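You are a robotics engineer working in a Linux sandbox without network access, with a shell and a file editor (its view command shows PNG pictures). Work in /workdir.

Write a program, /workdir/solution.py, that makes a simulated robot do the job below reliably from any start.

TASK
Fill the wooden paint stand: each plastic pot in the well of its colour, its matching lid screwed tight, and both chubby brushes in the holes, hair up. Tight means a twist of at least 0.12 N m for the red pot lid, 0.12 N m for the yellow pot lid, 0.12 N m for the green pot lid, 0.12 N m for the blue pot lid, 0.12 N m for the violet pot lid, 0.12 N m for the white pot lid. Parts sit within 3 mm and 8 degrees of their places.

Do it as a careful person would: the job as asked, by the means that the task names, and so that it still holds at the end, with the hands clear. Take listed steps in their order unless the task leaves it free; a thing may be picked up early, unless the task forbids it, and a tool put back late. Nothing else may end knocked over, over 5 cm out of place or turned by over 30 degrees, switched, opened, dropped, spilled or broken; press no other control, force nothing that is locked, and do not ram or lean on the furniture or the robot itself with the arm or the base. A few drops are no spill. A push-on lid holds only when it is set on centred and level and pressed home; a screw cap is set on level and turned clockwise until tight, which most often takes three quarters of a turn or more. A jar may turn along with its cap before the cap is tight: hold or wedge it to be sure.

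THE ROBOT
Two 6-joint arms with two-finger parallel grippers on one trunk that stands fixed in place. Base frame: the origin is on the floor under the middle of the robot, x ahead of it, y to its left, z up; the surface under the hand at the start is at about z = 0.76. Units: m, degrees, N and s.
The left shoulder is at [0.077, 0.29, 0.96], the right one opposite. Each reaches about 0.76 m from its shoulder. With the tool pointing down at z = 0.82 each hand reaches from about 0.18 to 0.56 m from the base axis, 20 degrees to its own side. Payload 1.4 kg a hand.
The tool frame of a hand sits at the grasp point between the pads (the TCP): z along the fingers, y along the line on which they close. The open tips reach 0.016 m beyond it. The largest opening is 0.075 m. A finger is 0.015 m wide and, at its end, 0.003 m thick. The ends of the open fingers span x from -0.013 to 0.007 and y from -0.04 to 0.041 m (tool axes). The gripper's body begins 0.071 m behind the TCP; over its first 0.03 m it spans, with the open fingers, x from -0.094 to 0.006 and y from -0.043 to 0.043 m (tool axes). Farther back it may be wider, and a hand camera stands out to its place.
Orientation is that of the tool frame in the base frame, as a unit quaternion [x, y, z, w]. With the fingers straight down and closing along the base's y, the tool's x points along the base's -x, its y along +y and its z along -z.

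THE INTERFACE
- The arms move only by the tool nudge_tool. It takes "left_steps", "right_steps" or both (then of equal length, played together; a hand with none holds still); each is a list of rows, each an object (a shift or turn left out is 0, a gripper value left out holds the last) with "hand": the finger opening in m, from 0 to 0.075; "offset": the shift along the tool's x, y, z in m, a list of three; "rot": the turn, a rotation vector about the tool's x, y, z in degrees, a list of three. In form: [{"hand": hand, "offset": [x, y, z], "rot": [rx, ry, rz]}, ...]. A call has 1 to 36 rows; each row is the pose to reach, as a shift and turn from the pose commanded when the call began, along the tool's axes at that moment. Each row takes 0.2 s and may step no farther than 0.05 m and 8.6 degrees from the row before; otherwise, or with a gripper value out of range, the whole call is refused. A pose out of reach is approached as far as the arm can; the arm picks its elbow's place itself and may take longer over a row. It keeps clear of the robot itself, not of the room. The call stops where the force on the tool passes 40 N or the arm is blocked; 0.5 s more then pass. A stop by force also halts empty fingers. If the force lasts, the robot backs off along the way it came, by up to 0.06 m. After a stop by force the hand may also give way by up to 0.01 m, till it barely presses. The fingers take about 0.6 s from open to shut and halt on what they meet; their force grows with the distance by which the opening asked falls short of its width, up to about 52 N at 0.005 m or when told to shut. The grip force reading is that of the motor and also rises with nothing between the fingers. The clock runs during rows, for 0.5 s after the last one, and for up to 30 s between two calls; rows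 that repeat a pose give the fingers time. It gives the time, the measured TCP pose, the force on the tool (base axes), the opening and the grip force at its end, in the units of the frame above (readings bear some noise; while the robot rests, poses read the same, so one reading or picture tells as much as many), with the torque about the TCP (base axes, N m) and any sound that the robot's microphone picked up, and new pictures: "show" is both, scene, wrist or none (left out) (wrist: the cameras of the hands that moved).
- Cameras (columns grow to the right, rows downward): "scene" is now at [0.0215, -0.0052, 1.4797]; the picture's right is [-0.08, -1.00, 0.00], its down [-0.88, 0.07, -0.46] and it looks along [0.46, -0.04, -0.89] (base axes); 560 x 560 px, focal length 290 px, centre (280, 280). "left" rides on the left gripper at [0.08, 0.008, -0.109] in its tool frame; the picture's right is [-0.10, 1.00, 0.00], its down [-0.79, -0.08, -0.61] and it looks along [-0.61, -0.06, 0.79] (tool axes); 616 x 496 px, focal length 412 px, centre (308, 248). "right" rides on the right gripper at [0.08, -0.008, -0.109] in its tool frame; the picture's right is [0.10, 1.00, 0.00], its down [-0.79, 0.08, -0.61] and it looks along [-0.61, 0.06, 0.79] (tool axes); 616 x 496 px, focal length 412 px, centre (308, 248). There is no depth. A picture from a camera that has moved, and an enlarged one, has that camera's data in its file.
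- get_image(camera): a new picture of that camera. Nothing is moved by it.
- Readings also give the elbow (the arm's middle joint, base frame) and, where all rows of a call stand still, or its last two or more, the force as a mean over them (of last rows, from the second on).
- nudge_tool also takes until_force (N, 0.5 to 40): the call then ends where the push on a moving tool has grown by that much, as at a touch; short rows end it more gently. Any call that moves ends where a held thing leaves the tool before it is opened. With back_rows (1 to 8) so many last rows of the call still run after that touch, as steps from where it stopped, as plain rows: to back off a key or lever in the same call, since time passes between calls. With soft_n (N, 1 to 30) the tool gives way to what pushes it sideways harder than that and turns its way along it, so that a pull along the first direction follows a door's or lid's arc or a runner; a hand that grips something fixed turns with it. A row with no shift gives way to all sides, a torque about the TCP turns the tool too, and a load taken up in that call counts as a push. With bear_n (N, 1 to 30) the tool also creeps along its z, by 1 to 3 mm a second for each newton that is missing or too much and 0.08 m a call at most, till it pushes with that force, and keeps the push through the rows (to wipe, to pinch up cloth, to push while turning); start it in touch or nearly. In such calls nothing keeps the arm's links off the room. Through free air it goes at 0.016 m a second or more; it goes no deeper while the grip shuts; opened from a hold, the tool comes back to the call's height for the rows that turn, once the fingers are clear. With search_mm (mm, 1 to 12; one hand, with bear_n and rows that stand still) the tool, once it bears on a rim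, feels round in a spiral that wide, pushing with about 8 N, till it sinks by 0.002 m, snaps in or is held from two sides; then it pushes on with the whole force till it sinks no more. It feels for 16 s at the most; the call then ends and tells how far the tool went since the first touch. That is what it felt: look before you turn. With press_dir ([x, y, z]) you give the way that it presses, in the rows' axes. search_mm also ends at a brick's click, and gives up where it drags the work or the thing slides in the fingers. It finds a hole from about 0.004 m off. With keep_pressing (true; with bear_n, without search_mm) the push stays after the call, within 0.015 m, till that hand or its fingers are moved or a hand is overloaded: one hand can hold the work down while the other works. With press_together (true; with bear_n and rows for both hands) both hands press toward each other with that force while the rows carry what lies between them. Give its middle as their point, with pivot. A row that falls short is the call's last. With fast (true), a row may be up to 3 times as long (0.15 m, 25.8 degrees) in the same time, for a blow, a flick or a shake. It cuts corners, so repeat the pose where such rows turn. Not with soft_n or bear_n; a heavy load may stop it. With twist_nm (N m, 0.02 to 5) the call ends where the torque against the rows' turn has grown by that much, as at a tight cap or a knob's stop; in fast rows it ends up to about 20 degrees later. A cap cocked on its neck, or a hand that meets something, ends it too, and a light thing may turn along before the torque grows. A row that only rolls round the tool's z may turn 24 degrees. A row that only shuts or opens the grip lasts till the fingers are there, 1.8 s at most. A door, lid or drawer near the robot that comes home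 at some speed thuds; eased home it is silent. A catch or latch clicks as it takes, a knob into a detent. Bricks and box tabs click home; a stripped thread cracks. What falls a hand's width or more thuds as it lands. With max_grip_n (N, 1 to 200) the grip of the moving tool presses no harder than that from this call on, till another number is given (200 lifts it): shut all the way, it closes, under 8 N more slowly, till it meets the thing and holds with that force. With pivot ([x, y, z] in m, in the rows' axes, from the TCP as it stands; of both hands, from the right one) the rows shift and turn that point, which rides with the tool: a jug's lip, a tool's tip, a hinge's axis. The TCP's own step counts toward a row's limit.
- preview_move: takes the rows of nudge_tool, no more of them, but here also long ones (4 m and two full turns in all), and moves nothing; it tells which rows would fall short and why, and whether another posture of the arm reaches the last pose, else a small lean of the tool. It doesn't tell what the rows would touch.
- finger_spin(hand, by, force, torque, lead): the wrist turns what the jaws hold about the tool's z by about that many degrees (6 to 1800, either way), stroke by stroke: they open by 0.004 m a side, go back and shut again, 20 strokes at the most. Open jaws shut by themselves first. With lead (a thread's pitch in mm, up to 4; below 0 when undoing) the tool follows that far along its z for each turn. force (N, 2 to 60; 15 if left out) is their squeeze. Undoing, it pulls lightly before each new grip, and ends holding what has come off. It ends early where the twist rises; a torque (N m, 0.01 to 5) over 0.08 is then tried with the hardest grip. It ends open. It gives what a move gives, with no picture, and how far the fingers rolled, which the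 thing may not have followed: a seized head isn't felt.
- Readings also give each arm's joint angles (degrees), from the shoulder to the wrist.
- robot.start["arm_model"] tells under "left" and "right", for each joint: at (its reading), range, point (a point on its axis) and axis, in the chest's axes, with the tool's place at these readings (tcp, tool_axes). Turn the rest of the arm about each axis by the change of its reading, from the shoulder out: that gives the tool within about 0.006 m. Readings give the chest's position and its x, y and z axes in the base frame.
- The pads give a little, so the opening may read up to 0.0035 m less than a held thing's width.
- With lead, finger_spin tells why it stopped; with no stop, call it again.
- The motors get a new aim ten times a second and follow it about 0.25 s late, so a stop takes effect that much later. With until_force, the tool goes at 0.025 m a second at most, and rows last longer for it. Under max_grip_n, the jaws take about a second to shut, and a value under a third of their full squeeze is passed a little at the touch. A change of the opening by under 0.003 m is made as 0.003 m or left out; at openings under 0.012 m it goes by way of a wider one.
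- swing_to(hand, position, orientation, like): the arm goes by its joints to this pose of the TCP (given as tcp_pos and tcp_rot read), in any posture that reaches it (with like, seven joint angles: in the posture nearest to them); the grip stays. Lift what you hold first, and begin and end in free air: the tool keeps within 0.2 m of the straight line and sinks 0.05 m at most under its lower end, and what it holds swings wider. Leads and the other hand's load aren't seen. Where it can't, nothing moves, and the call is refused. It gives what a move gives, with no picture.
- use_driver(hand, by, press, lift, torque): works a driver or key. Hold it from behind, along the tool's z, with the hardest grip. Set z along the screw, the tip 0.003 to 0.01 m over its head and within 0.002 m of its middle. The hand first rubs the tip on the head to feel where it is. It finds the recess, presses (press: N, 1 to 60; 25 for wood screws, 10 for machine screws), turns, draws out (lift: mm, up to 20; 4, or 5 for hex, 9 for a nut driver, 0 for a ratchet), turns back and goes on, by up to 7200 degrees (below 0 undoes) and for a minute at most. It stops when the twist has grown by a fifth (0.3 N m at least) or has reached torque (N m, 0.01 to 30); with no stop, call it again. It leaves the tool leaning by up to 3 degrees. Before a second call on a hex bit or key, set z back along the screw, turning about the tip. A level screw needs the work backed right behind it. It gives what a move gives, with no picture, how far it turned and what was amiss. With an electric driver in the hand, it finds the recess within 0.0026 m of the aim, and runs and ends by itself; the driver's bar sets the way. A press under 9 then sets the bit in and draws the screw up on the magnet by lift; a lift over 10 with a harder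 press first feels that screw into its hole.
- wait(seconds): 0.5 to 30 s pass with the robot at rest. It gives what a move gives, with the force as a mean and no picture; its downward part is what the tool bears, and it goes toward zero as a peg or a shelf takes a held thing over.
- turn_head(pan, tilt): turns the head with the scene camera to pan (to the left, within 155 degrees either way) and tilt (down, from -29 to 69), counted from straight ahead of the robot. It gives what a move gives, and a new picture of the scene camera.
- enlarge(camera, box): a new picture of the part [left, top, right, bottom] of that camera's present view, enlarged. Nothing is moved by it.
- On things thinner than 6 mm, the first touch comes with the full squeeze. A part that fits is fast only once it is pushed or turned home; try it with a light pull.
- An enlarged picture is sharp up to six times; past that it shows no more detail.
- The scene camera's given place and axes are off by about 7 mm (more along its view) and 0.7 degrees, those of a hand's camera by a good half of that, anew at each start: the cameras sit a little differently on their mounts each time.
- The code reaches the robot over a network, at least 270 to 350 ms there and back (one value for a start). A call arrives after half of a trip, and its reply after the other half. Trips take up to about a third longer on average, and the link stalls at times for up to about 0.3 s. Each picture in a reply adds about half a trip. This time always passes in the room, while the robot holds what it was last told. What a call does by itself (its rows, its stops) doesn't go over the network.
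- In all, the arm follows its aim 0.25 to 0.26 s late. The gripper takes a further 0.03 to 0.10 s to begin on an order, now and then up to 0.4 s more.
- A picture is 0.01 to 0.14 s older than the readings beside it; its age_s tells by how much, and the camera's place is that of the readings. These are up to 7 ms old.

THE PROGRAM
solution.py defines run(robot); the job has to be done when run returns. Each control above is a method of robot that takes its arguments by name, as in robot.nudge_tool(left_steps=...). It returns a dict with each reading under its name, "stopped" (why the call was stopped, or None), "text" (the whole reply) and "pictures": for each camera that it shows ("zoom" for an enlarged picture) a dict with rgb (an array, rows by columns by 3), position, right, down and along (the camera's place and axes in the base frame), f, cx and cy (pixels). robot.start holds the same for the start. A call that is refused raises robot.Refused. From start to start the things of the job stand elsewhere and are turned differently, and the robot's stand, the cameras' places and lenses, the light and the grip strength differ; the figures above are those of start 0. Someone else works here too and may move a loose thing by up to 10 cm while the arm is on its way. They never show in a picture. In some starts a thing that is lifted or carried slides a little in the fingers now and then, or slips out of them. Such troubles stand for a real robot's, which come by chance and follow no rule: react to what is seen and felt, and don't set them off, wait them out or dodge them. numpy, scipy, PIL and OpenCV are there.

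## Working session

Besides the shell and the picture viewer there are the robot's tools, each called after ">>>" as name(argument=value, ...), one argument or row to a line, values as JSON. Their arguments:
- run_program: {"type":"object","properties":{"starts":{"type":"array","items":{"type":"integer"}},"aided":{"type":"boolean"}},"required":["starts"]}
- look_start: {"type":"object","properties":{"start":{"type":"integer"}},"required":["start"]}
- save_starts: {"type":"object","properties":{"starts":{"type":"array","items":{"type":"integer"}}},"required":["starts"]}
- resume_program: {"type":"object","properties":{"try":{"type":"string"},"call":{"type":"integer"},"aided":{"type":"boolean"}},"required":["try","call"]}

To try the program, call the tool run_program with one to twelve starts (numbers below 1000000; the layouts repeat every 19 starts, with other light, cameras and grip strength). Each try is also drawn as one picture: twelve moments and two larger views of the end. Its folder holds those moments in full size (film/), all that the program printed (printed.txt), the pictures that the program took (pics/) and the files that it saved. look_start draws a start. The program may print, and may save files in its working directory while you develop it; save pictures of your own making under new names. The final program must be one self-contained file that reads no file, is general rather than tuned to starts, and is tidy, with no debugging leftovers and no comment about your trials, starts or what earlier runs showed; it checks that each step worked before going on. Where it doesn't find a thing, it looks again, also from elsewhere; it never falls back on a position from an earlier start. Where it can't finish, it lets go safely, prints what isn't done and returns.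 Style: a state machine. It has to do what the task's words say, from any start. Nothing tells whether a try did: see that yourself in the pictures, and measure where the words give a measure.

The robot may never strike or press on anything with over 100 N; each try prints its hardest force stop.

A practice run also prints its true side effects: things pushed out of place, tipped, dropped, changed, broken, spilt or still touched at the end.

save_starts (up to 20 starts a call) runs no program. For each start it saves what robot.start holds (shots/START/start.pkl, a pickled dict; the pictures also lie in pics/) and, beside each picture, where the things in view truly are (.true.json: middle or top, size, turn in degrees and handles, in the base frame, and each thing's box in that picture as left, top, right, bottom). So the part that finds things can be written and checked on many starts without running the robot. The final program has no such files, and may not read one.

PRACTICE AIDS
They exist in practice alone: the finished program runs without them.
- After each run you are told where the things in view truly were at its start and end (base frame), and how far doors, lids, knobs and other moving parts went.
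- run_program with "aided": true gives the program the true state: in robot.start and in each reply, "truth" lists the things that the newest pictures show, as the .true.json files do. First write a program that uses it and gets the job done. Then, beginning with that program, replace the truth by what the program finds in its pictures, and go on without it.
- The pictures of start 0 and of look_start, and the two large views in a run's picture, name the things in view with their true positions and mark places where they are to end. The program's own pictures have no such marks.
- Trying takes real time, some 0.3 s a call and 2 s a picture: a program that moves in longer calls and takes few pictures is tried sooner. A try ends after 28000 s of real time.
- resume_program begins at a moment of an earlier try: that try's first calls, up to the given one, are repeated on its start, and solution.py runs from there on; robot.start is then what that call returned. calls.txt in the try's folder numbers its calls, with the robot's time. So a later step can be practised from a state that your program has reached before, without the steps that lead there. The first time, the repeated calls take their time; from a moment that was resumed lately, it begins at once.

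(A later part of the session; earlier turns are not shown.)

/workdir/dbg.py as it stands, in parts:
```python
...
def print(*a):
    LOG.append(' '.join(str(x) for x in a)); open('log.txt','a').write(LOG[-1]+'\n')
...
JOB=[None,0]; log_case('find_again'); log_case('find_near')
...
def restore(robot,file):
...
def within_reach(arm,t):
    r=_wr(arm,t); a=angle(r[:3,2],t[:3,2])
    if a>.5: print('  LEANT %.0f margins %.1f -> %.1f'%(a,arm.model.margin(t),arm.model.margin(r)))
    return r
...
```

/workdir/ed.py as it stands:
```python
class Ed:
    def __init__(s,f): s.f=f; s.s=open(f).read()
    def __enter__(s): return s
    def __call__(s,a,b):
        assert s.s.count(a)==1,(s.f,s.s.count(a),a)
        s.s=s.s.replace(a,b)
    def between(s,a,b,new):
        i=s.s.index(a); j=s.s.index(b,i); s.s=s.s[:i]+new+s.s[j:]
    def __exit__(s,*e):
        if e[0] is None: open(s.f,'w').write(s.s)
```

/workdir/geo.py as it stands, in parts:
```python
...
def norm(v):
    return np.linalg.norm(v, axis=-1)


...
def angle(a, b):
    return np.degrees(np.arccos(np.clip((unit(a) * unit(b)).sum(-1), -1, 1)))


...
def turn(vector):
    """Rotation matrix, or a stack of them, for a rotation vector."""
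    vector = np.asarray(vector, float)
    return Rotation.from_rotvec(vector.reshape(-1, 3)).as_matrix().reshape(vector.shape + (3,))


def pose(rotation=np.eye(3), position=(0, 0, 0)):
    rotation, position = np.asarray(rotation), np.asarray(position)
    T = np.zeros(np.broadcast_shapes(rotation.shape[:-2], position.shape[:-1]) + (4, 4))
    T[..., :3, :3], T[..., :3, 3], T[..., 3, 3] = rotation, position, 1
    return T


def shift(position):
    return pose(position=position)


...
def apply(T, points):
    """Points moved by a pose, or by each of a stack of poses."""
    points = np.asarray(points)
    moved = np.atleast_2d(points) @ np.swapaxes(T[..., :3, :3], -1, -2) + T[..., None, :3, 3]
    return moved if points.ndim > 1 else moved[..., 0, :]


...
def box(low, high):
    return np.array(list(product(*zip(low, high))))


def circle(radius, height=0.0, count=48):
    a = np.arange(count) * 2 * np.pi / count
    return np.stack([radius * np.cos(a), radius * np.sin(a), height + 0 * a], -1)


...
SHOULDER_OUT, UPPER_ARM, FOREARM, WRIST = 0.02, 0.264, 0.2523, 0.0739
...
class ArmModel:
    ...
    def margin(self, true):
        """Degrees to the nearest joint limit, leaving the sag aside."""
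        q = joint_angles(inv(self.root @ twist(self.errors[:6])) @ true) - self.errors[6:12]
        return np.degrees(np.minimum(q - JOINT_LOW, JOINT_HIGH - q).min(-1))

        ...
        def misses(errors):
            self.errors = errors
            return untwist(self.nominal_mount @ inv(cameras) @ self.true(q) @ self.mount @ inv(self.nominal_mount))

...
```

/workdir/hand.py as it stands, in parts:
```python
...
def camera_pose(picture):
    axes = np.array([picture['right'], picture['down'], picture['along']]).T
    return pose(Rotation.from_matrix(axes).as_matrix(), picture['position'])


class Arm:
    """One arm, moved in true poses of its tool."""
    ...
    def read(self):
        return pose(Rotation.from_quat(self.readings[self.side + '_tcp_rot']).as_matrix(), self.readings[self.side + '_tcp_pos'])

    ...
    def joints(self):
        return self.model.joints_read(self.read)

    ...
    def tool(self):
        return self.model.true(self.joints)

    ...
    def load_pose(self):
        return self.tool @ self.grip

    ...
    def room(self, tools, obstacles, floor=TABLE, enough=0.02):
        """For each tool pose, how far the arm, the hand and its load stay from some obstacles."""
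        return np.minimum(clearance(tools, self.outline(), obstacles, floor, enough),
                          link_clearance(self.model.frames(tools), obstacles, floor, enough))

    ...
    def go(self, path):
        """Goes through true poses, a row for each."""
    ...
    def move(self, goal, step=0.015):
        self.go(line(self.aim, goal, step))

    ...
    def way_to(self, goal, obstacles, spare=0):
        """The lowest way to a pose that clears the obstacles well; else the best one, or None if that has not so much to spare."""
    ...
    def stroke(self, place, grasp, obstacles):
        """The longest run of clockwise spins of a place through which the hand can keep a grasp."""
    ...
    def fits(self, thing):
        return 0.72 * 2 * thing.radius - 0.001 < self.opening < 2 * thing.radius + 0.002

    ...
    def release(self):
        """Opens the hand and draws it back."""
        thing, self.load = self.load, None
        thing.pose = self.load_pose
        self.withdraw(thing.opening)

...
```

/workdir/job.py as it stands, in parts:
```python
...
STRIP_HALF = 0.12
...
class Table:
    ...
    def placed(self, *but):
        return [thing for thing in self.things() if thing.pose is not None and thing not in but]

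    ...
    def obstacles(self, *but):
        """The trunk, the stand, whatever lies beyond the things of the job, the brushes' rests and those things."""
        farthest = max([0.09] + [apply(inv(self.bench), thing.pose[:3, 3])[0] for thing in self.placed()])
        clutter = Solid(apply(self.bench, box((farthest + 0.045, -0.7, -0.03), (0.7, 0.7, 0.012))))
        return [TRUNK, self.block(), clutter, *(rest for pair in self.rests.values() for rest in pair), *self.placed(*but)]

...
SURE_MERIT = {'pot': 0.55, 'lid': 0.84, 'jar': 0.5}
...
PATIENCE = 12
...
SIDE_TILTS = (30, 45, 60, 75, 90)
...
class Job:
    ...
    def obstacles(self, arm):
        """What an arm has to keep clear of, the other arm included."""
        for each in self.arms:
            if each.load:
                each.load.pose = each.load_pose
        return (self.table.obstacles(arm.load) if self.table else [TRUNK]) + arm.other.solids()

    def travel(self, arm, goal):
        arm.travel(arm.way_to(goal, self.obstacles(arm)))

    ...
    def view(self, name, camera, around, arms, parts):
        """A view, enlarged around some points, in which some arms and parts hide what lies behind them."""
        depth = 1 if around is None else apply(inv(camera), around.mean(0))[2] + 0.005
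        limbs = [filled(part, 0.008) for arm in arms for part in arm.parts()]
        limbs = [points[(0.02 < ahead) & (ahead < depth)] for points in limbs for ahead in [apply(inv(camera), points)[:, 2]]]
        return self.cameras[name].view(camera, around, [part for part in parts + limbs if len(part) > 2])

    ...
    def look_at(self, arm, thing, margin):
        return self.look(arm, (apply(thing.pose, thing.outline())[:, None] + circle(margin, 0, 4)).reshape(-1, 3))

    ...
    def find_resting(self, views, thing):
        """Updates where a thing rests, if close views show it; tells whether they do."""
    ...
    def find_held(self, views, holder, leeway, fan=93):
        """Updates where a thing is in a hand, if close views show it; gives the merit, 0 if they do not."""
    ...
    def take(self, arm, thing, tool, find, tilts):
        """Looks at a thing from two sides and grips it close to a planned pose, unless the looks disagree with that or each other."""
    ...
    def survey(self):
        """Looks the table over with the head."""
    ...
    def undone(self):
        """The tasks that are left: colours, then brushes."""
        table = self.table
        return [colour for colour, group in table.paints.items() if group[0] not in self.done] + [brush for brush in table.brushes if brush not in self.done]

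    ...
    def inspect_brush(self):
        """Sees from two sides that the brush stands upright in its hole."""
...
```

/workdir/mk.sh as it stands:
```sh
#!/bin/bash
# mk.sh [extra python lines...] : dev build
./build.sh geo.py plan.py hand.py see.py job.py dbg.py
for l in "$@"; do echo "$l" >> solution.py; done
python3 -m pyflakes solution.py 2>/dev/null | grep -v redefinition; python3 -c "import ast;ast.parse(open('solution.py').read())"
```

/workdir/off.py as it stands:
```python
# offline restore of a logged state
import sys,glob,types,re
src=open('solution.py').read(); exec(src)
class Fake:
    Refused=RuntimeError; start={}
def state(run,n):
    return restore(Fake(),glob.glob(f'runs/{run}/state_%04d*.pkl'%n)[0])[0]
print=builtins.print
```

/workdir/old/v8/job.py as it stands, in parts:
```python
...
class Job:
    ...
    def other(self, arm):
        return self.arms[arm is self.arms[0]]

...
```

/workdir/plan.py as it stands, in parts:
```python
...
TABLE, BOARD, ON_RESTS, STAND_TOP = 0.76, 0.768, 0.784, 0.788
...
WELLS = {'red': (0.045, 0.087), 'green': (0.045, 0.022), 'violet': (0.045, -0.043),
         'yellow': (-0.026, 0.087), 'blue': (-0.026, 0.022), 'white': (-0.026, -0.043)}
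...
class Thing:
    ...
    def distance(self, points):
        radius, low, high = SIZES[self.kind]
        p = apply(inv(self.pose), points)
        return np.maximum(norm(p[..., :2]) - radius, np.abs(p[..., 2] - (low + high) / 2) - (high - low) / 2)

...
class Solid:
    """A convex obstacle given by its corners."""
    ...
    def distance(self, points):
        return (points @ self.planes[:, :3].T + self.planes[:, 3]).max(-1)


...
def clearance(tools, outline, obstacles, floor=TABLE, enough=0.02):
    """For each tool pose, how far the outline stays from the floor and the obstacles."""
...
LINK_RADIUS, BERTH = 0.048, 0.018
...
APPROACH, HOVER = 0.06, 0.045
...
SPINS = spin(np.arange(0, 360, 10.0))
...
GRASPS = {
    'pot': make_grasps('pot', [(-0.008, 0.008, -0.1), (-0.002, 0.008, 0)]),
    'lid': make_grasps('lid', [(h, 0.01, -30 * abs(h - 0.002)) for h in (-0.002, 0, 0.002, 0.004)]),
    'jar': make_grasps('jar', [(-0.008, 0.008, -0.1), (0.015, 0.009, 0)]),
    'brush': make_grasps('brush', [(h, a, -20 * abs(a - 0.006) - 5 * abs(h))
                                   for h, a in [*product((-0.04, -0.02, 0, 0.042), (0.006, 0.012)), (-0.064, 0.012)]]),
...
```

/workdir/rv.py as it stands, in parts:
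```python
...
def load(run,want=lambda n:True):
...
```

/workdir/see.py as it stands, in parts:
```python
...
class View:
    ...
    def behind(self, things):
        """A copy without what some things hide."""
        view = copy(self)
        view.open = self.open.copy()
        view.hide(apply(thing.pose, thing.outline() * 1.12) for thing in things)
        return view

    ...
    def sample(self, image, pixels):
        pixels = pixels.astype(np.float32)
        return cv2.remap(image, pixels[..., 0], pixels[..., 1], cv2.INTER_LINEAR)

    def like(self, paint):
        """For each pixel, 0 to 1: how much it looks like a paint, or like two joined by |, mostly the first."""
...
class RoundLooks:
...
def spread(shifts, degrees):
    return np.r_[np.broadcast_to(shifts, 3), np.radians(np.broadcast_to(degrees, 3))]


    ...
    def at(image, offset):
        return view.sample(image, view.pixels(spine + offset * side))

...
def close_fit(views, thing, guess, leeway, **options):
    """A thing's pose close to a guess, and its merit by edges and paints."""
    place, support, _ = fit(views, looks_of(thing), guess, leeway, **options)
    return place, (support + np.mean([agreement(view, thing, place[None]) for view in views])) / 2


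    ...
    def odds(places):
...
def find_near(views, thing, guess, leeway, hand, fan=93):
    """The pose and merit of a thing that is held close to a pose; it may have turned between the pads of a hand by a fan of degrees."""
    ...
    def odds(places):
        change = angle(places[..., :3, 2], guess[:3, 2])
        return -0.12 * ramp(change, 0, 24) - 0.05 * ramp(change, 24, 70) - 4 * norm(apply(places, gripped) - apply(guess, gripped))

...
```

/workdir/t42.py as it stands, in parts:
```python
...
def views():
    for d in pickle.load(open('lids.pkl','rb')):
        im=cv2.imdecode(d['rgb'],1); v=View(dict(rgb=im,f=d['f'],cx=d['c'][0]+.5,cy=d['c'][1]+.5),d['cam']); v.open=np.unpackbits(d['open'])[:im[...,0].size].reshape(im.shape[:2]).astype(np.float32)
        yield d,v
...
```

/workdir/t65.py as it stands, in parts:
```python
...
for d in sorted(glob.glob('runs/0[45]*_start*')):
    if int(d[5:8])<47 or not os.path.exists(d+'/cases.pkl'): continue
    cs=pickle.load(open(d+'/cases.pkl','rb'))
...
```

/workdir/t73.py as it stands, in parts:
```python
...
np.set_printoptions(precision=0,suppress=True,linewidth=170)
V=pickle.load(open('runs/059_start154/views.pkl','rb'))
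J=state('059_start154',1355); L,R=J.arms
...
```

```bash
cd /workdir && cat > e1.py <<'EOF'
from ed import Ed
with Ed('job.py') as e:
    e("        self.travel(arm, seen @ grasp @ back)\n","        self.travel(arm, arm.within_reach(pose(tool[:3, :3], apply(seen, grasp[:3, 3])) @ back))\n")
EOF
python3 e1.py; ./mk.sh "STOP=lambda J,n:sum(J.troubles.values())>16" "FORCE=24"; sed -n '/^_release/,$p' dbg.py; cat > t79.py <<'EOF'
exec(open('off.py').read())
np.set_printoptions(precision=0,suppress=True,linewidth=200)
for run,n in [('061_start177',671),('061_start181',636),('061_start181',1277),('060_start170',166),('060_start164',944)]:
    J=restore(Fake(),f'runs/{run}/state_%04d_recover.pkl'%n)[0]; L,R=J.arms; jar=R.load
    print(run,n,'jar',jar.pose[:3,3]*1e3,jar.pose[:3,2]*100,'L q',np.degrees(L.joints))
    g=GRASPS['jar'][0]; g=g[(g[:,2,2]>.999)&(g[:,2,3]<0)][0]
    T=jar.pose@SPINS[::2]@g; m=L.model.margin(T); T=T[m>0]@shift(-APPROACH*Z); ob=J.obstacles(L)
    for t in T:
        w=L.within_reach(t); print('   ',np.degrees(L.model.joints(t)),np.degrees(L.model.joints(w)),'%.0f'%angle(t[:3,2],w[:3,2]),L.way_to(t,ob) is not None,L.way_to(w,ob) is not None)
EOF
python3 t79.py
```

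```text
_release=Arm.release
def release(arm):
    th=arm.load; _release(arm)
    if th.kind in('brush','jar') and th.pose[0,3]>JOB[0].table.stand[0,3]-.07 and th.pose[2,3]<.86 and JOB[0].robot.truth:
        P=JOB[0].robot; P.get_image(camera=arm.side); t=truth_of(P,th)
        if t: print('  SEATED',th,'off',min([(t['centre']+JOB[0].off-h[:3,3])*1e3 for h in JOB[0].table.homes(th)],key=norm),'tilt',t['tilt'])
Arm.release=release

_nudge=Arm.nudge
def nudge(arm,rows,end):
    r=_nudge(arm,rows,end); F=np.array(arm.readings[arm.side+'_force'])
    if norm(F)>FORCE: print('  #%d FORCE'%arm.robot.n,arm.side,F,'q',np.degrees(arm.joints),'at',arm.tool[:3,3]*1e3)
    d=untwist(inv(arm.command)@arm.read)
    if norm(d[:3])>(.04 if arm.load else .016) or norm(d[3:])>.1: print('  #%d LAG'%arm.robot.n,arm.side,'cmd',arm.command[:3,3]*1e3,'read',arm.read[:3,3]*1e3,'deg',np.degrees(d[3:]),'q',np.degrees(arm.joints))
    return r
Arm.nudge=nudge

wrap('meet',lambda J,r,g,*a:print('  #%d met at'%J.robot.n,(g.load_pose[:3,3]-J.table.bench[:3,3]*[1,0,0])*1e3,'axis',g.load_pose[:3,2]))

_glide=Arm.glide
def glide(arm,goal,stage=.01):
    errs=[]; go=arm.go
    def go2(path):
        go(path); errs.append((arm.tool-arm.model.true(arm.model.joints_read(arm.command)-arm.lag))[:3,3])
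    arm.go=go2
    try: _glide(arm,goal,stage)
    finally:
        del arm.go; PECKS.update('n'); e=max(errs,key=norm,default=0*Z); GL.append(norm(e))
        if norm(e)>.008: print('  #%d GLIDE'%arm.robot.n,arm.side,'worst',e*1e3,'of',norm(np.array(errs))*1e3)
Arm.glide=glide; GL=[]

_wr=Arm.within_reach
def within_reach(arm,t):
    r=_wr(arm,t); a=angle(r[:3,2],t[:3,2])
    if a>.5: print('  LEANT %.0f margins %.1f -> %.1f'%(a,arm.model.margin(t),arm.model.margin(r)))
    return r
Arm.within_reach=within_reach
_cg=Arm.check_grip; GRIPZ=[0]
def check_grip(arm,th):
    if arm.load: GRIPZ[0]=arm.load_pose[2,3]
    _cg(arm,th)
Arm.check_grip=check_grip
MISS={}; MAXMISS=[4]
_insert=Job.insert
def insert(J,arm,goal,d,beside):
    if DICE and MAXMISS[0]>0 and DICE[0].random()<MISS.get(arm.load.kind,0):
        MAXMISS[0]-=1; a=DICE[0].random()*6.28; beside=DICE[0].uniform(.004,.006)*np.array([np.cos(a),np.sin(a)]); print('  MISS',beside*1e3)
    return _insert(J,arm,goal,d,beside)
Job.insert=insert
061_start177 671 jar [447.  32. 901.] [  -1. -100.   -0.] L q [ -3.  26. 145. -70.  57. -65.]
  LEANT 8 margins -4.5 -> 5.0
    [ -5.  42. 133. -92.  84.  39.] [ -6.  28. 136. -51.  76.  69.] 8 True True
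  LEANT 8 margins -5.4 -> 3.3
    [  -4.   58.  110.  -87.   85. -122.] [  -4.   50.  118.  -71.   78. -106.] 8 True True
  LEANT 8 margins -4.1 -> 2.1
    [  -4.   55.  110.  -85.   85. -102.] [ -4.  42. 108. -12.  79. -46.] 8 True True
  LEANT 8 margins -4.1 -> 2.5
    [ -4.  52. 112. -83.  85. -82.] [ -4.  39. 111. -17.  79. -31.] 8 True True
  LEANT 8 margins -4.0 -> 3.3
    [ -4.  49. 114. -82.  85. -62.] [ -4.  37. 118. -38.  78. -27.] 8 True True
  LEANT 8 margins -4.0 -> 3.8
    [ -4.  45. 118. -82.  85. -42.] [ -5.  34. 122. -45.  77. -12.] 8 True True
  LEANT 8 margins -3.9 -> 4.3
    [ -4.  43. 122. -83.  85. -22.] [ -5.  32. 127. -52.  77.   3.] 8 True True
  LEANT 8 margins -3.7 -> 4.8
    [ -4.  41. 126. -85.  85.  -2.] [ -5.  31. 132. -60.  76.  19.] 8 True True
  LEANT 8 margins -3.6 -> 5.1
    [ -5.  41. 130. -88.  85.  19.] [ -6.  29. 134. -55.  76.  44.] 8 True True
061_start181 636 jar [391.   1. 935.] [  -0. -100.    1.] L q [ -2.  39. 111.  88.  82. -95.]
  LEANT 6 margins -1.4 -> 6.7
    [ -9.  29. 144. -89.  80.  42.] [-10.  19. 145. -62.  74.  60.] 6 True True
  LEANT 6 margins -5.7 -> 7.9
    [ -9.  32. 145. -93.  80.  62.] [-11.  25. 149. -79.  73.  73.] 6 True True
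  LEANT 8 margins -2.1 -> 4.6
    [  -7.   47.  124.  -88.   82. -119.] [ -7.  33. 126. -40.  77. -83.] 8 True True
  LEANT 8 margins -1.0 -> 5.0
    [ -7.  44. 123. -85.  82. -99.] [ -7.  31. 126. -42.  76. -66.] 8 True True
  LEANT 8 margins -1.0 -> 4.8
    [ -7.  41. 124. -83.  82. -79.] [ -8.  28. 124. -32.  76. -42.] 8 True True
  LEANT 8 margins -0.9 -> 4.5
    [ -8.  37. 126. -81.  82. -59.] [ -8.  25. 123. -25.  77. -19.] 8 True True
  LEANT 6 margins -0.7 -> 5.3
    [ -8.  34. 129. -80.  82. -39.] [ -8.  29. 134. -74.  76. -32.] 6 True True
  LEANT 6 margins -0.5 -> 5.7
    [ -8.  31. 133. -81.  81. -19.] [ -9.  23. 136. -62.  75.  -5.] 6 True True
  LEANT 6 margins -0.2 -> 5.6
    [ -8.  29. 137. -82.  81.   2.] [ -9.  19. 138. -53.  75.  22.] 6 True True
  LEANT 6 margins 0.2 -> 6.2
    [ -9.  28. 141. -85.  81.  22.] [-10.  18. 142. -57.  75.  41.] 6 True True
061_start181 1277 jar [393.   3. 936.] [  -0. -100.   -0.] L q [ -4.  34. 129.  87.  82. -72.]
  LEANT 6 margins -1.6 -> 7.4
    [ -9.  30. 145. -89.  81.  65.] [-10.  24. 149. -77.  74.  75.] 6 True True
  LEANT 8 margins -1.4 -> 4.5
    [  -7.   46.  124.  -83.   82. -115.] [ -7.  33. 125. -36.  77. -80.] 8 True True
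  LEANT 8 margins -1.5 -> 4.9
    [ -7.  43. 123. -80.  82. -95.] [ -7.  31. 125. -38.  76. -64.] 8 True True
  LEANT 8 margins -1.4 -> 4.7
    [ -7.  39. 124. -78.  82. -75.] [ -7.  28. 123. -29.  76. -40.] 8 True True
  LEANT 8 margins -1.3 -> 4.5
    [ -7.  36. 126. -76.  82. -55.] [ -8.  25. 122. -21.  77. -16.] 8 True True
  LEANT 8 margins -1.1 -> 4.2
    [ -7.  32. 129. -76.  82. -35.] [ -8.  22. 122. -16.  77.   7.] 8 True True
  LEANT 6 margins -0.9 -> 5.4
    [ -8.  29. 133. -76.  82. -15.] [ -8.  22. 136. -59.  76.  -2.] 6 True True
  LEANT 6 margins -0.6 -> 5.4
    [ -8.  27. 137. -78.  82.   5.] [ -9.  18. 137. -50.  76.  24.] 6 True True
  LEANT 6 margins -0.3 -> 5.9
    [ -8.  27. 140. -81.  81.  25.] [ -9.  17. 141. -54.  75.  43.] 6 True True
  LEANT 6 margins 0.0 -> 6.4
    [ -8.  28. 143. -85.  81.  45.] [-10.  18. 145. -59.  75.  63.] 6 True True
060_start170 166 jar [398.  30. 935.] [  -0. -100.    0.] L q [ -3.   6. 138. -25.  67. -23.]
  LEANT 8 margins -8.6 -> 4.7
    [ -4.  30. 147. -96.  86.  41.] [ -6.  21. 152. -79.  76.  54.] 8 True True
  LEANT 8 margins -8.1 -> 1.6
    [  -3.   48.  127.  -96.   87. -121.] [  -3.   39.  134.  -77.   79. -104.] 8 True True
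  LEANT 8 margins -5.8 -> 1.6
    [  -3.   45.  126.  -93.   87. -101.] [ -3.  38. 133. -79.  79. -87.] 8 True True
  LEANT 8 margins -5.8 -> 1.7
    [ -3.  41. 128. -90.  87. -81.] [ -3.  36. 134. -82.  79. -71.] 8 True True
  LEANT 8 margins -5.7 -> 1.8
    [ -3.  37. 130. -89.  87. -61.] [ -4.  26. 134. -56.  79. -35.] 8 True True
  LEANT 8 margins -5.6 -> 2.3
    [ -4.  34. 133. -88.  87. -40.] [ -4.  23. 138. -62.  79. -20.] 8 True True
  LEANT 8 margins -5.5 -> 2.9
    [ -4.  31. 136. -88.  86. -20.] [ -4.  22. 142. -68.  78.  -4.] 8 True True
  LEANT 8 margins -5.3 -> 3.4
    [ -4.  29. 140. -90.  86.   0.] [ -5.  17. 144. -61.  78.  21.] 8 True True
  LEANT 8 margins -5.1 -> 4.1
    [ -4.  28. 144. -92.  86.  21.] [ -6.  18. 148. -70.  77.  37.] 8 True True
060_start164 944 jar [409.  30. 937.] [  -0. -100.    1.] L q [  3.  35. 115.  88.  82. -95.]
  LEANT 8 margins -10.5 -> 6.1
    [ -6.  32. 144. -98.  83.  39.] [ -8.  16. 146. -56.  75.  68.] 8 True True
  LEANT 8 margins -9.8 -> 4.1
    [  -5.   49.  123.  -97.   84. -123.] [  -5.   41.  131.  -79.   77. -105.] 8 True True
  LEANT 8 margins -7.1 -> 4.1
    [  -5.   46.  123.  -95.   84. -103.] [ -5.  39. 131. -80.  77. -89.] 8 True True
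  LEANT 8 margins -5.0 -> 4.3
    [ -5.  43. 124. -92.  84. -83.] [ -5.  37. 131. -83.  77. -72.] 8 True True
  LEANT 8 margins -3.5 -> 4.4
    [ -5.  39. 126. -91.  84. -63.] [ -5.  31. 133. -73.  77. -46.] 8 True True
  LEANT 8 margins -3.1 -> 4.9
    [ -6.  36. 130. -90.  84. -43.] [ -6.  29. 136. -77.  76. -30.] 8 True True
  LEANT 8 margins -3.1 -> 5.0
    [ -6.  33. 133. -90.  84. -22.] [ -6.  27. 139. -82.  76. -13.] 8 True True
  LEANT 8 margins -4.4 -> 5.8
    [ -6.  31. 137. -92.  84.  -2.] [ -7.  19. 142. -63.  75.  19.] 8 True True
  LEANT 8 margins -6.9 -> 6.1
    [ -6.  30. 141. -94.  83.  19.] [ -8.  17. 144. -59.  75.  44.] 8 True True
```

```bash
cd /workdir && cat > e1.py <<'EOF'
from ed import Ed
with Ed('hand.py') as e:
    e("        return tools[np.minimum(margins, 2).argmax()]\n","        return tools[(np.minimum(margins, 2) - norm(self.model.joints(tools) - self.model.joints(tool))).argmax()]\n")
    e('"""A grasp, leant by a few degrees if the joints would meet their limits on the last of the way to it."""','"""A tool pose, leant by a few degrees if the joints would meet their limits on the last of the way to it."""')
EOF
python3 e1.py; ./mk.sh "STOP=lambda J,n:sum(J.troubles.values())>16" "FORCE=24"; sed -i 's/print(.   .,np.degrees(L.model.joints(t)),/print("   ",np.degrees(L.model.joints(t@shift(.035*Z))),/' t79.py; python3 t79.py | grep -v LEANT | awk 'NR%2==1'
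```

```text
061_start177 671 jar [447.  32. 901.] [  -1. -100.   -0.] L q [ -3.  26. 145. -70.  57. -65.]
    [  -9.   57.  110.  -81.   80. -117.] [  -4.   50.  118.  -71.   78. -106.] 8 True True
    [ -9.  51. 111. -76.  80. -77.] [ -4.  47. 119. -78.  78. -74.] 8 True True
    [ -9.  45. 117. -76.  80. -37.] [ -4.  40. 125. -73.  77. -32.] 8 True True
    [-10.  40. 126. -79.  80.   3.] [ -5.  35. 133. -74.  76.  10.] 8 True True
061_start181 636 jar [391.   1. 935.] [  -0. -100.    1.] L q [ -2.  39. 111.  88.  82. -95.]
    [-16.  32. 144. -89.  74.  64.] [-11.  25. 149. -79.  73.  73.] 6 True True
    [-12.  44. 122. -81.  77. -96.] [ -7.  39. 130. -78.  74. -91.] 8 True True
    [-13.  37. 125. -77.  77. -56.] [ -7.  34. 133. -82.  74. -57.] 8 True True
    [-14.  31. 132. -77.  76. -16.] [ -9.  27. 139. -79.  73. -15.] 8 True True
    [-15.  28. 139. -81.  75.  24.] [-10.  24. 145. -81.  74.  26.] 6 True True
    [-15.  31. 144. -87.  74.  67.] [-11.  26. 150. -86.  71.  70.] 8 True True
    [-12.  43. 122. -78.  77. -94.] [ -7.  38. 130. -75.  75. -89.] 8 True True
    [-12.  36. 125. -74.  77. -54.] [ -7.  33. 132. -80.  74. -55.] 8 True True
    [-13.  30. 131. -74.  76. -14.] [ -8.  26. 137. -72.  75. -11.] 6 True True
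    [-14.  27. 139. -78.  75.  26.] [ -9.  23. 144. -78.  74.  28.] 6 True True
060_start170 166 jar [398.  30. 935.] [  -0. -100.    0.] L q [ -3.   6. 138. -25.  67. -23.]
    [  -9.   46.  126.  -88.   81. -115.] [  -3.   39.  134.  -77.   79. -104.] 8 True True
    [ -9.  40. 127. -82.  81. -75.] [ -3.  36. 134. -82.  79. -71.] 8 True True
    [ -9.  32. 132. -80.  81. -34.] [ -4.  27. 139. -76.  79. -29.] 8 True True
    [-10.  27. 139. -82.  80.   6.] [ -5.  21. 146. -75.  77.  12.] 8 True True
060_start164 944 jar [409.  30. 937.] [  -0. -100.    1.] L q [  3.  35. 115.  88.  82. -95.]
    [ -11.   47.  123.  -88.   79. -116.] [  -5.   41.  131.  -79.   77. -105.] 8 True True
    [-11.  41. 124. -83.  79. -76.] [ -5.  37. 131. -83.  77. -72.] 8 True True
    [-11.  34. 129. -81.  79. -36.] [ -6.  29. 136. -77.  76. -30.] 8 True True
    [-12.  29. 136. -83.  78.   5.] [ -7.  23. 143. -76.  75.  11.] 8 True True
```

```bash
cd /workdir && for f in geo plan hand see job; do awk -v f=$f 'length>132{print f":"NR":"length": "$0}' $f.py; done; for f in geo plan hand see job; do awk 'length>120' $f.py | wc -l; done
```

```text
geo:134:133:     return [pose(yaw @ turn(pitches[..., i, None] * Y), joint) for i, joint in enumerate((SHOULDER_OUT * yaw[..., 0], elbow, wrist))]
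plan:137:142:     return np.min([clearance(frame, points, obstacles, floor, enough + LINK_RADIUS) for frame, points in zip(frames, lines)], 0) - LINK_RADIUS
hand:90:139:         """Plays rows that lead to a pose. A stop leaves the robot aiming at where the tool is, a row out of reach as far off as before."""
hand:164:139:         for turns, height in product((ends, ends @ shift(-APPROACH * Z), drawn_in), [TABLE] * int(short) + [0.825, 0.86, 0.9, 0.94, 0.98]):
see:35:138:         return self.behind(other for other in others if norm((other.pose - self.camera)[:2, 3]) < norm((thing.pose - self.camera)[:2, 3]))
see:267:136:             x = x - np.linalg.solve(slopes * weights @ slopes.T + np.diag(leeway**-2.0), slopes @ (weights * misses[0]) + x / leeway**2)
see:270:136:     return placed(x), np.mean([support[owner == i].sum() / max(shares[owner == i].sum(), 24) for i in range(len(views))]), support.sum()
see:319:143:     handle, ferrule = (((at(view.like(paint), 0) * np.minimum(*flanks) - 0.3) * seen)[:, part].sum(1) / np.maximum(seen[:, part].sum(1), least)
see:346:139:         return (merits + odds(places) - 0.2) * (np.pi * radius * np.abs(np.cos(slants)) + 2 * (high - low) * np.sin(slants)).mean(0) ** 0.5
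see:371:133:     rings = [cv2.filter2D(view.sample(view.like(colour), pixels), -1, ring / ring.sum() - around / around.sum()) for colour in WELLS]
see:482:136:     """The pose and merit of a thing that is held close to a pose; it may have turned between the pads of a hand by a fan of degrees."""
see:513:149:     return max((close_fit(views, thing, guess, spread([0.003, 0.003, 0.001], 3), reach=0.002) for guess in (home, best)), key=lambda entry: entry[1])
job:64:138:             self.rests[thing] = [Solid(apply(frame, box((x - 0.005, -0.015, TABLE), (x + 0.005, 0.015, 0.782)))) for x in (-0.061, 0.019)]
job:79:135:         ways = np.array(list(product(front + np.arange(0, 0.21, 0.04), np.linspace(-STRIP_HALF, STRIP_HALF, 25), [TABLE - STAND_TOP])))
job:107:137: CALIBRATION_VIEWS = [(0, 0, 0, 0.27), (70, 15, 60, 0.24), (0, 25, 0, 0.21), (-70, 15, -60, 0.24), (0, 15, 90, 0.19), (20, 15, -90, 0.19)]
job:178:133:         """A way, if there is one, to see some points at a thing from another side than an eye does, with the arm close to a pose."""
job:254:139:         if merit < SURE_MERIT[thing.kind] or angle(axis, arm.load_pose[:3, 2]) > 10 or abs(angle(axis, view.eye - place[:3, 3]) - 90) > 70:
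job:285:137:         points, views = np.r_[apply(brush.pose, np.linspace(-0.05, 0.03, 6)[:, None] * Z), hole + circle(0.025, 0.002, 4), stand_end], []
job:362:134:         """Looks at a thing from two sides and grips it close to a planned pose, unless the looks disagree with that or each other."""
job:400:143:         if self.take(arm, thing, thing.pose @ SPINS[spun] @ grasps[grasp], lambda views: self.find_resting(views, thing), (0, 15, 30, 45, 55)):
job:454:136:         if not self.take(taker, thing, thing.pose @ tools[j], lambda views: self.find_held(views, giver, spread(0.005, 3)), SIDE_TILTS):
job:642:157:         return [colour for colour, group in table.paints.items() if group[0] not in self.done] + [brush for brush in table.brushes if brush not in self.done]
job:665:160:                 corners = [apply(table.bench, box((x - 0.2, y - 0.2, 0), (x + 0.2, y + 0.2, 0))) for x, y in product((-0.05, 0.25), (-0.55, -0.18, 0.18, 0.55))]
job:727:142:         place, merit = find_near([self.look_at(arm, lid, 0.015)], lid, lid.pose, spread([0.01, 0.01, 0.002], 3), lid.pose @ stroke[0] @ grasp)
job:827:134:             elif not thing and self.table and any(other.distance(apply(arm.tool, 0.01 * Z)) < 0.012 for other in self.table.placed()):
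2
2
9
29
38
```

```bash
cd /workdir && cat > e1.py <<'EOF'
from ed import Ed
with Ed('geo.py') as e:
    e("    return [pose(yaw @ turn(pitches[..., i, None] * Y), joint) for i, joint in enumerate((SHOULDER_OUT * yaw[..., 0], elbow, wrist))]\n",
      "    joints = SHOULDER_OUT * yaw[..., 0], elbow, wrist\n    return [pose(yaw @ turn(pitches[..., i, None] * Y), joint) for i, joint in enumerate(joints)]\n")
with Ed('plan.py') as e:
    e("    return np.min([clearance(frame, points, obstacles, floor, enough + LINK_RADIUS) for frame, points in zip(frames, lines)], 0) - LINK_RADIUS\n",
      "    gaps = [clearance(frame, points, obstacles, floor, enough + LINK_RADIUS) for frame, points in zip(frames, lines)]\n    return np.min(gaps, 0) - LINK_RADIUS\n")
with Ed('hand.py') as e:
    e('''"""Plays rows that lead to a pose. A stop leaves the robot aiming at where the tool is, a row out of reach as far off as before."""''',
      '''"""Plays rows that lead to a pose.

        A stop leaves the robot aiming at where the tool is, a row out of reach as far off as before.
        """''')
    e('''        short = norm(goal[:3, 3] - start[:3, 3]) < 0.08
''','''        heights = [TABLE] * int(norm(goal[:3, 3] - start[:3, 3]) < 0.08) + [0.825, 0.86, 0.9, 0.94, 0.98]
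''')
    e("drawn_in), [TABLE] * int(short) + [0.825, 0.86, 0.9, 0.94, 0.98]):","drawn_in), heights):")
with Ed('see.py') as e:
    e("        return self.behind(other for other in others if norm((other.pose - self.camera)[:2, 3]) < norm((thing.pose - self.camera)[:2, 3]))\n",
      "        away = norm((thing.pose - self.camera)[:2, 3])\n        return self.behind(other for other in others if norm((other.pose - self.camera)[:2, 3]) < away)\n")
    e("            x = x - np.linalg.solve(slopes * weights @ slopes.T + np.diag(leeway**-2.0), slopes @ (weights * misses[0]) + x / leeway**2)\n",
      "            curvature = slopes * weights @ slopes.T + np.diag(leeway**-2.0)\n            x = x - np.linalg.solve(curvature, slopes @ (weights * misses[0]) + x / leeway**2)\n")
    e("    return placed(x), np.mean([support[owner == i].sum() / max(shares[owner == i].sum(), 24) for i in range(len(views))]), support.sum()\n",
      "    share = np.mean([support[owner == i].sum() / max(shares[owner == i].sum(), 24) for i in range(len(views))])\n    return placed(x), share, support.sum()\n")
    e.between("    handle, ferrule = (((at(view.like(paint), 0)","\n\n\ndef agreement",
'''
    def stands_out(paint, part, least):
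        gains = (at(view.like(paint), 0) * np.minimum(*flanks) - 0.3) * seen
        return 0.3 + gains[:, part].sum(1) / np.maximum(seen[:, part].sum(1), least)

    return np.sqrt(np.maximum(stands_out('wood', slice(14), 5) * stands_out('metal', slice(14, 18), 2), 0))''')
    e("        return (merits + odds(places) - 0.2) * (np.pi * radius * np.abs(np.cos(slants)) + 2 * (high - low) * np.sin(slants)).mean(0) ** 0.5\n",
      "        areas = np.pi * radius * np.abs(np.cos(slants)) + 2 * (high - low) * np.sin(slants)\n        return (merits + odds(places) - 0.2) * areas.mean(0) ** 0.5\n")
    e("    rings = [cv2.filter2D(view.sample(view.like(colour), pixels), -1, ring / ring.sum() - around / around.sum()) for colour in WELLS]\n",
      "    kernel = ring / ring.sum() - around / around.sum()\n    rings = [cv2.filter2D(view.sample(view.like(colour), pixels), -1, kernel) for colour in WELLS]\n")
    e('"""The pose and merit of a thing that is held close to a pose; it may have turned between the pads of a hand by a fan of degrees."""',
      '"""The pose and merit of a thing that is held close to a pose; it may have turned between the pads by a fan of degrees."""')
    e("    return max((close_fit(views, thing, guess, spread([0.003, 0.003, 0.001], 3), reach=0.002) for guess in (home, best)), key=lambda entry: entry[1])\n",
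      "    fits = [close_fit(views, thing, guess, spread([0.003, 0.003, 0.001], 3), reach=0.002) for guess in (home, best)]\n    return max(fits, key=lambda entry: entry[1])\n")
with Ed('job.py') as e:
    e("            self.rests[thing] = [Solid(apply(frame, box((x - 0.005, -0.015, TABLE), (x + 0.005, 0.015, 0.782)))) for x in (-0.061, 0.019)]\n",
      "            rest = box((-0.005, -0.015, TABLE), (0.005, 0.015, 0.782))\n            self.rests[thing] = [Solid(apply(frame, rest + x * X)) for x in (-0.061, 0.019)]\n")
    e("        ways = np.array(list(product(front + np.arange(0, 0.21, 0.04), np.linspace(-STRIP_HALF, STRIP_HALF, 25), [TABLE - STAND_TOP])))\n",
      "        xs, ys = front + np.arange(0, 0.21, 0.04), np.linspace(-STRIP_HALF, STRIP_HALF, 25)\n        ways = np.array(list(product(xs, ys, [TABLE - STAND_TOP])))\n")
    e("(0, 25, 0, 0.21), (-70","(0, 25, 0, 0.21),\n                     (-70")
    e("SIDE_TILTS = (30, 45, 60, 75, 90)\n","TOP_TILTS, SIDE_TILTS = (0, 15, 30, 45, 55), (30, 45, 60, 75, 90)\n")
    e('"""A way, if there is one, to see some points at a thing from another side than an eye does, with the arm close to a pose."""',
      '"""A way, if any, to see some points at a thing from another side than an eye does, with the arm close to a pose."""')
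    e("        if merit < SURE_MERIT[thing.kind] or angle(axis, arm.load_pose[:3, 2]) > 10 or abs(angle(axis, view.eye - place[:3, 3]) - 90) > 70:\n",
      "        end_on = abs(angle(axis, view.eye - place[:3, 3]) - 90) > 70\n        if merit < SURE_MERIT[thing.kind] or angle(axis, arm.load_pose[:3, 2]) > 10 or end_on:\n")
    e("        points, views = np.r_[apply(brush.pose, np.linspace(-0.05, 0.03, 6)[:, None] * Z), hole + circle(0.025, 0.002, 4), stand_end], []\n",
      "        handle = apply(brush.pose, np.linspace(-0.05, 0.03, 6)[:, None] * Z)\n        points, views = np.r_[handle, hole + circle(0.025, 0.002, 4), stand_end], []\n")
    e('"""Looks at a thing from two sides and grips it close to a planned pose, unless the looks disagree with that or each other."""',
      '"""Looks at a thing from two sides and grips it close to a planned pose, unless the looks disagree."""')
    e("        arm = self.arms[side]\n","        arm, tool = self.arms[side], thing.pose @ SPINS[spun] @ grasps[grasp]\n")
    e("if self.take(arm, thing, thing.pose @ SPINS[spun] @ grasps[grasp], lambda views: self.find_resting(views, thing), (0, 15, 30, 45, 55)):",
      "if self.take(arm, thing, tool, lambda views: self.find_resting(views, thing), TOP_TILTS):")
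    e("        if not self.take(taker, thing, thing.pose @ tools[j], lambda views: self.find_held(views, giver, spread(0.005, 3)), SIDE_TILTS):\n",
      "        leeway = spread(0.005, 3)\n        if not self.take(taker, thing, thing.pose @ tools[j], lambda views: self.find_held(views, giver, leeway), SIDE_TILTS):\n")
    e("""        table = self.table
        return [colour for colour, group in table.paints.items() if group[0] not in self.done] + [brush for brush in table.brushes if brush not in self.done]
""","""        colours = [colour for colour, group in self.table.paints.items() if group[0] not in self.done]
        return colours + [brush for brush in self.table.brushes if brush not in self.done]
""")
    e("                corners = [apply(table.bench, box((x - 0.2, y - 0.2, 0), (x + 0.2, y + 0.2, 0))) for x, y in product((-0.05, 0.25), (-0.55, -0.18, 0.18, 0.55))]\n",
      "                middles = product((-0.05, 0.25), (-0.55, -0.18, 0.18, 0.55), [0])\n                corners = [apply(table.bench, middle + box((-0.2, -0.2, 0), (0.2, 0.2, 0))) for middle in middles]\n")
    e("""        self.travel(arm, shift(0.045 * Z) @ lid.pose @ stroke[0] @ grasp)
        place, merit = find_near([self.look_at(arm, lid, 0.015)], lid, lid.pose, spread([0.01, 0.01, 0.002], 3), lid.pose @ stroke[0] @ grasp)
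""","""        tool = lid.pose @ stroke[0] @ grasp
        self.travel(arm, shift(0.045 * Z) @ tool)
        place, merit = find_near([self.look_at(arm, lid, 0.015)], lid, lid.pose, spread([0.01, 0.01, 0.002], 3), tool)
""")
    e("""            thing = arm.load
            if thing and not arm.fits(thing):""","""            thing, tips = arm.load, apply(arm.tool, 0.01 * Z)
            if thing and not arm.fits(thing):""")
    e("any(other.distance(apply(arm.tool, 0.01 * Z)) < 0.012 for","any(other.distance(tips) < 0.012 for")
    e.between("    def run(self, state):","        for task in self.undone() if self.table",'''    def give_up(self):
        """Lowers what the hands still hold as far as there is room, and lets it go."""
        for arm in self.arms:
            if arm.load:
                way = shift(-np.arange(0.004, 0.4, 0.004)[:, None] * Z) @ arm.aim
                blocked = np.cumsum(arm.room(way, self.obstacles(arm)) <= 0) > 0
                arm.move(np.r_[[arm.aim], way[~blocked]][-1], 0.005)
                arm.release()

    def run(self, state):
        """Goes from state to state; after trouble, a refused call or a fit that breaks down, it recovers while there is hope."""
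        while state:
            try:
                state = state()
            except (Trouble, self.robot.Refused, ValueError) as trouble:
                print('trouble:', trouble)
                self.troubles[self.task] += 1
                excess = self.troubles[self.task] - PATIENCE
                state = self.recover if excess < 4 else self.give_up if excess < 7 else None
''')
with Ed('geo.py') as e:
    e("from collections import Counter\n",'''"""Fills the paint stand: lids screwed tight on their pots, each pot in the well of its colour, both brushes hair up.

The stand serves as the target by which the arms and cameras are calibrated. All else is found by fitting models to pictures.
The states of Job lead each colour from stage_pot through set_lid, screw_lid, tighten_lid and seat_jar to inspect_jar, and each
brush from plant_brush to inspect_brush. A step that fails its check raises Trouble, which leads to recover and a new survey.
Poses are 4 x 4 matrices, often stacked; lengths are in metres.
"""

from collections import Counter
''')
EOF
python3 e1.py && ./mk.sh "STOP=lambda J,n:sum(J.troubles.values())>16" "FORCE=24"; sed -n '/^def match_brush/,/^def agreement/p' see.py; git -C /workdir status 2>/dev/null | head -1; for f in geo plan hand see job; do awk -v f=$f 'length>130{print f":"NR":"length}' $f.py; done
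```

```text
def match_brush(view, places):
    """For each pose: how well a wooden handle with a metal ferrule stands out there."""
    spine = apply(places, np.r_[-0.075, np.linspace(-0.072, 0.024, 13), np.linspace(0.032, 0.05, 4)][:, None] * Z)
    side = unit(np.cross(places[:, None, :3, 2], spine - view.eye))
    side[:, 0] = places[:, :3, 2]

    def at(image, offset):
        return view.sample(image, view.pixels(spine + offset * side))

    flanks = [contrast(at(view.rgb, 0.003 * sign), at(view.rgb, 0.008 * sign)) for sign in (1, -1)]
    flanks[0][:, 0] = 1
    seen = at(view.open, 0)

    def stands_out(paint, part, least):
        gains = (at(view.like(paint), 0) * np.minimum(*flanks) - 0.3) * seen
        return 0.3 + gains[:, part].sum(1) / np.maximum(seen[:, part].sum(1), least)

    return np.sqrt(np.maximum(stands_out('wood', slice(14), 5) * stands_out('metal', slice(14, 18), 2), 0))


def agreement(view, thing, places):
hand:143:131
see:284:131
see:499:131
job:54:131
job:193:131
job:343:131
job:452:131
job:499:131
```

```bash
cd /workdir && cat dv.py | head -20; cat > t80.py <<'EOF'
import pickle,cv2,numpy as np,re
def mod(d):
    src=''.join(open(f'{d}/{f}.py').read() for f in('geo','plan','hand','see','job')); src=re.sub(r'(?m)^from (geo|plan|hand|see) import.*$','',src); g={}; exec(src,g); return g
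A,B=mod('old/v13'),mod('.')
run='runs/061_start173'
V=pickle.load(open(run+'/views.pkl','rb')); C=pickle.load(open(run+'/cases.pkl','rb'))
worst=0
for c in C[::9]+C[-6:]:
    out=[]
    for g in(A,B):
        vs=[]
        for n,cam in zip(c[1],c[2]):
            _,f,cc,op,im,_=V[n]; v=g['View'](dict(rgb=cv2.imdecode(im,1)[...,::-1],f=f,cx=cc[0]+.5,cy=cc[1]+.5),cam); v.open=(cv2.imdecode(op,0)>0).astype(np.float32); vs.append(v)
        out.append(g[c[0]](vs,g['Thing'](*c[3]),*c[4]))
    d=np.abs(out[0][0]-out[1][0]).max()+abs(out[0][1]-out[1][1]); worst=max(worst,d)
print('worst',worst)
EOF
python3 t80.py; cat > t81.py <<'EOF'
import sys; a=sys.argv; sys.argv=a[:1]
exec(open('dry.py').read())
for f in ['061_start177/state_0671_recover.pkl','061_start181/state_1277_recover.pkl']:
    J,st=restore(Fake(),'runs/'+f); JOB[0]=J; th=J.arms[1].load; builtins.print(J.arms[1].load_pose[:3,3]); J.give_up(); builtins.print(th.pose[:3,3],J.arms[1].load)
EOF
python3 t81.py; (OMP_NUM_THREADS=1 timeout 500 python3 dry.py 061_start177 061_start182 > o1.txt 2>&1 & OMP_NUM_THREADS=1 timeout 500 python3 dry.py 061_start181 061_start176 > o2.txt 2>&1; wait); cat o1.txt o2.txt | grep -v twirl
```

```text
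from see import *
import pickle,glob,time,sys
np.set_printoptions(precision=2,suppress=True,linewidth=170)
def crop(v,centre,half,size=240,draw=()):
    c=v.pixels(np.array(centre)); h=half*v.focal/apply(inv(v.camera),np.array(centre))[2]; k=size/(2*h)
    M=np.array([[k,0,size/2-k*c[0]],[0,k,size/2-k*c[1]]])
    im=cv2.warpAffine((v.rgb[...,::-1]*255).astype(np.uint8),M,(size,size),flags=cv2.INTER_CUBIC)
    for looks,P,col in draw:
        pts=v.pixels(apply(P,looks.contour(apply(inv(P),v.eye))[0]))@M[:,:2].T+M[:,2]
        for p in pts.round().astype(int):
            if 0<=p[0]<size and 0<=p[1]<size: im[p[1],p[0]]=col
    return im
def label(im,*t):
    for i,s in enumerate(t): cv2.putText(im,s,(2,11+12*i),0,.38,(0,0,0),2); cv2.putText(im,s,(2,11+12*i),0,.38,(0,255,255),1)
    return im
def sheet(ims,cols,name='v/a.png'):
    ims=list(ims)
    while len(ims)%cols: ims.append(ims[0]*0)
    cv2.imwrite(name,np.vstack([np.hstack(ims[i:i+cols]) for i in range(0,len(ims),cols)]))
worst 0
[0. 0. 1.]
[0. 0. 1.] None
[0. 0. 1.]
[ 0. -0.  1.] None
061_start177 done 8 {'pick_up': 20, 'set_down': 12, 'meet': 8} worst 25 155 s
061_start182 done 8 {'pick_up': 15, 'set_down': 7, 'meet': 6} worst 4 108 s
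061_start181 done 8 {'pick_up': 18, 'meet': 8, 'set_down': 10} worst 18 152 s
061_start176 done 8 {'pick_up': 16, 'set_down': 8, 'meet': 7} worst 4 120 s
```

```bash
cd /workdir && mkdir -p old/v14 && cp geo.py plan.py hand.py see.py job.py dbg.py old/v14/ && ./build.sh geo.py plan.py hand.py see.py job.py && python3 - <<'EOF'
import re
s=open('/workdir/solution.py').read()
s=re.sub(r'\n+(# -{20,} )',r'\n\n\n\1',s)
s=s.replace('Rotation\n\n\n# ---','Rotation\n\n# ---')
open('/workdir/solution.py','w').write(s)
EOF
python3 -m pyflakes solution.py; grep -n "truth\|open(\|pickle\|import os\|print(" solution.py; grep -n "^# ---" -B3 solution.py | head -50; wc solution.py; cp solution.py old/v14/solution.py
```

```text
1484:                print(f'trouble: the {thing} has left its place')
2051:                print('trouble:', trouble)
2056:            print('not done:', task)
18-from scipy.spatial import ConvexHull
19-from scipy.spatial.transform import Rotation
20-
21:# ---------------------------------------------------------------- geometry
--
115-    return np.vstack([circle(np.sin(tilt), np.cos(tilt), max(1, round(360 / step * np.sin(tilt)))) for tilt in np.radians(tilts)])
116-
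117-
118:# ---------------------------------------------------------------- arm model
--
224-        return norm(misses(best)[:, :3]).max()
225-
226-
227:# ---------------------------------------------------------------- the things, in the frame that the stand sets
--
362-    return np.min(gaps, 0) - LINK_RADIUS
363-
364-
365:# ---------------------------------------------------------------- grasps
--
416-    return merits.reshape(shape)
417-
418-
419:# ---------------------------------------------------------------- arms
--
654-        self.move(self.aim @ shift(-APPROACH * Z), 0.01)
655-
656-
657:# ---------------------------------------------------------------- pictures
--
774-    return step**2 / (step**2 + clear**2)
775-
776-
777:# ---------------------------------------------------------------- what things look like
--
853-    }[thing.kind])
854-
855-
856:# ---------------------------------------------------------------- fitting looks to pictures
--
1018-    return max(found, key=lambda entry: rank(*entry, views), default=(None, 0))
1019-
1020-
1021:# ---------------------------------------------------------------- finding things
--
1176-    return max(fits, key=lambda entry: entry[1])
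1177-
1178-
1179:# ---------------------------------------------------------------- what is known of the table
--
  2061  12532 104822 solution.py
python3.13: No module named pyflakes
```

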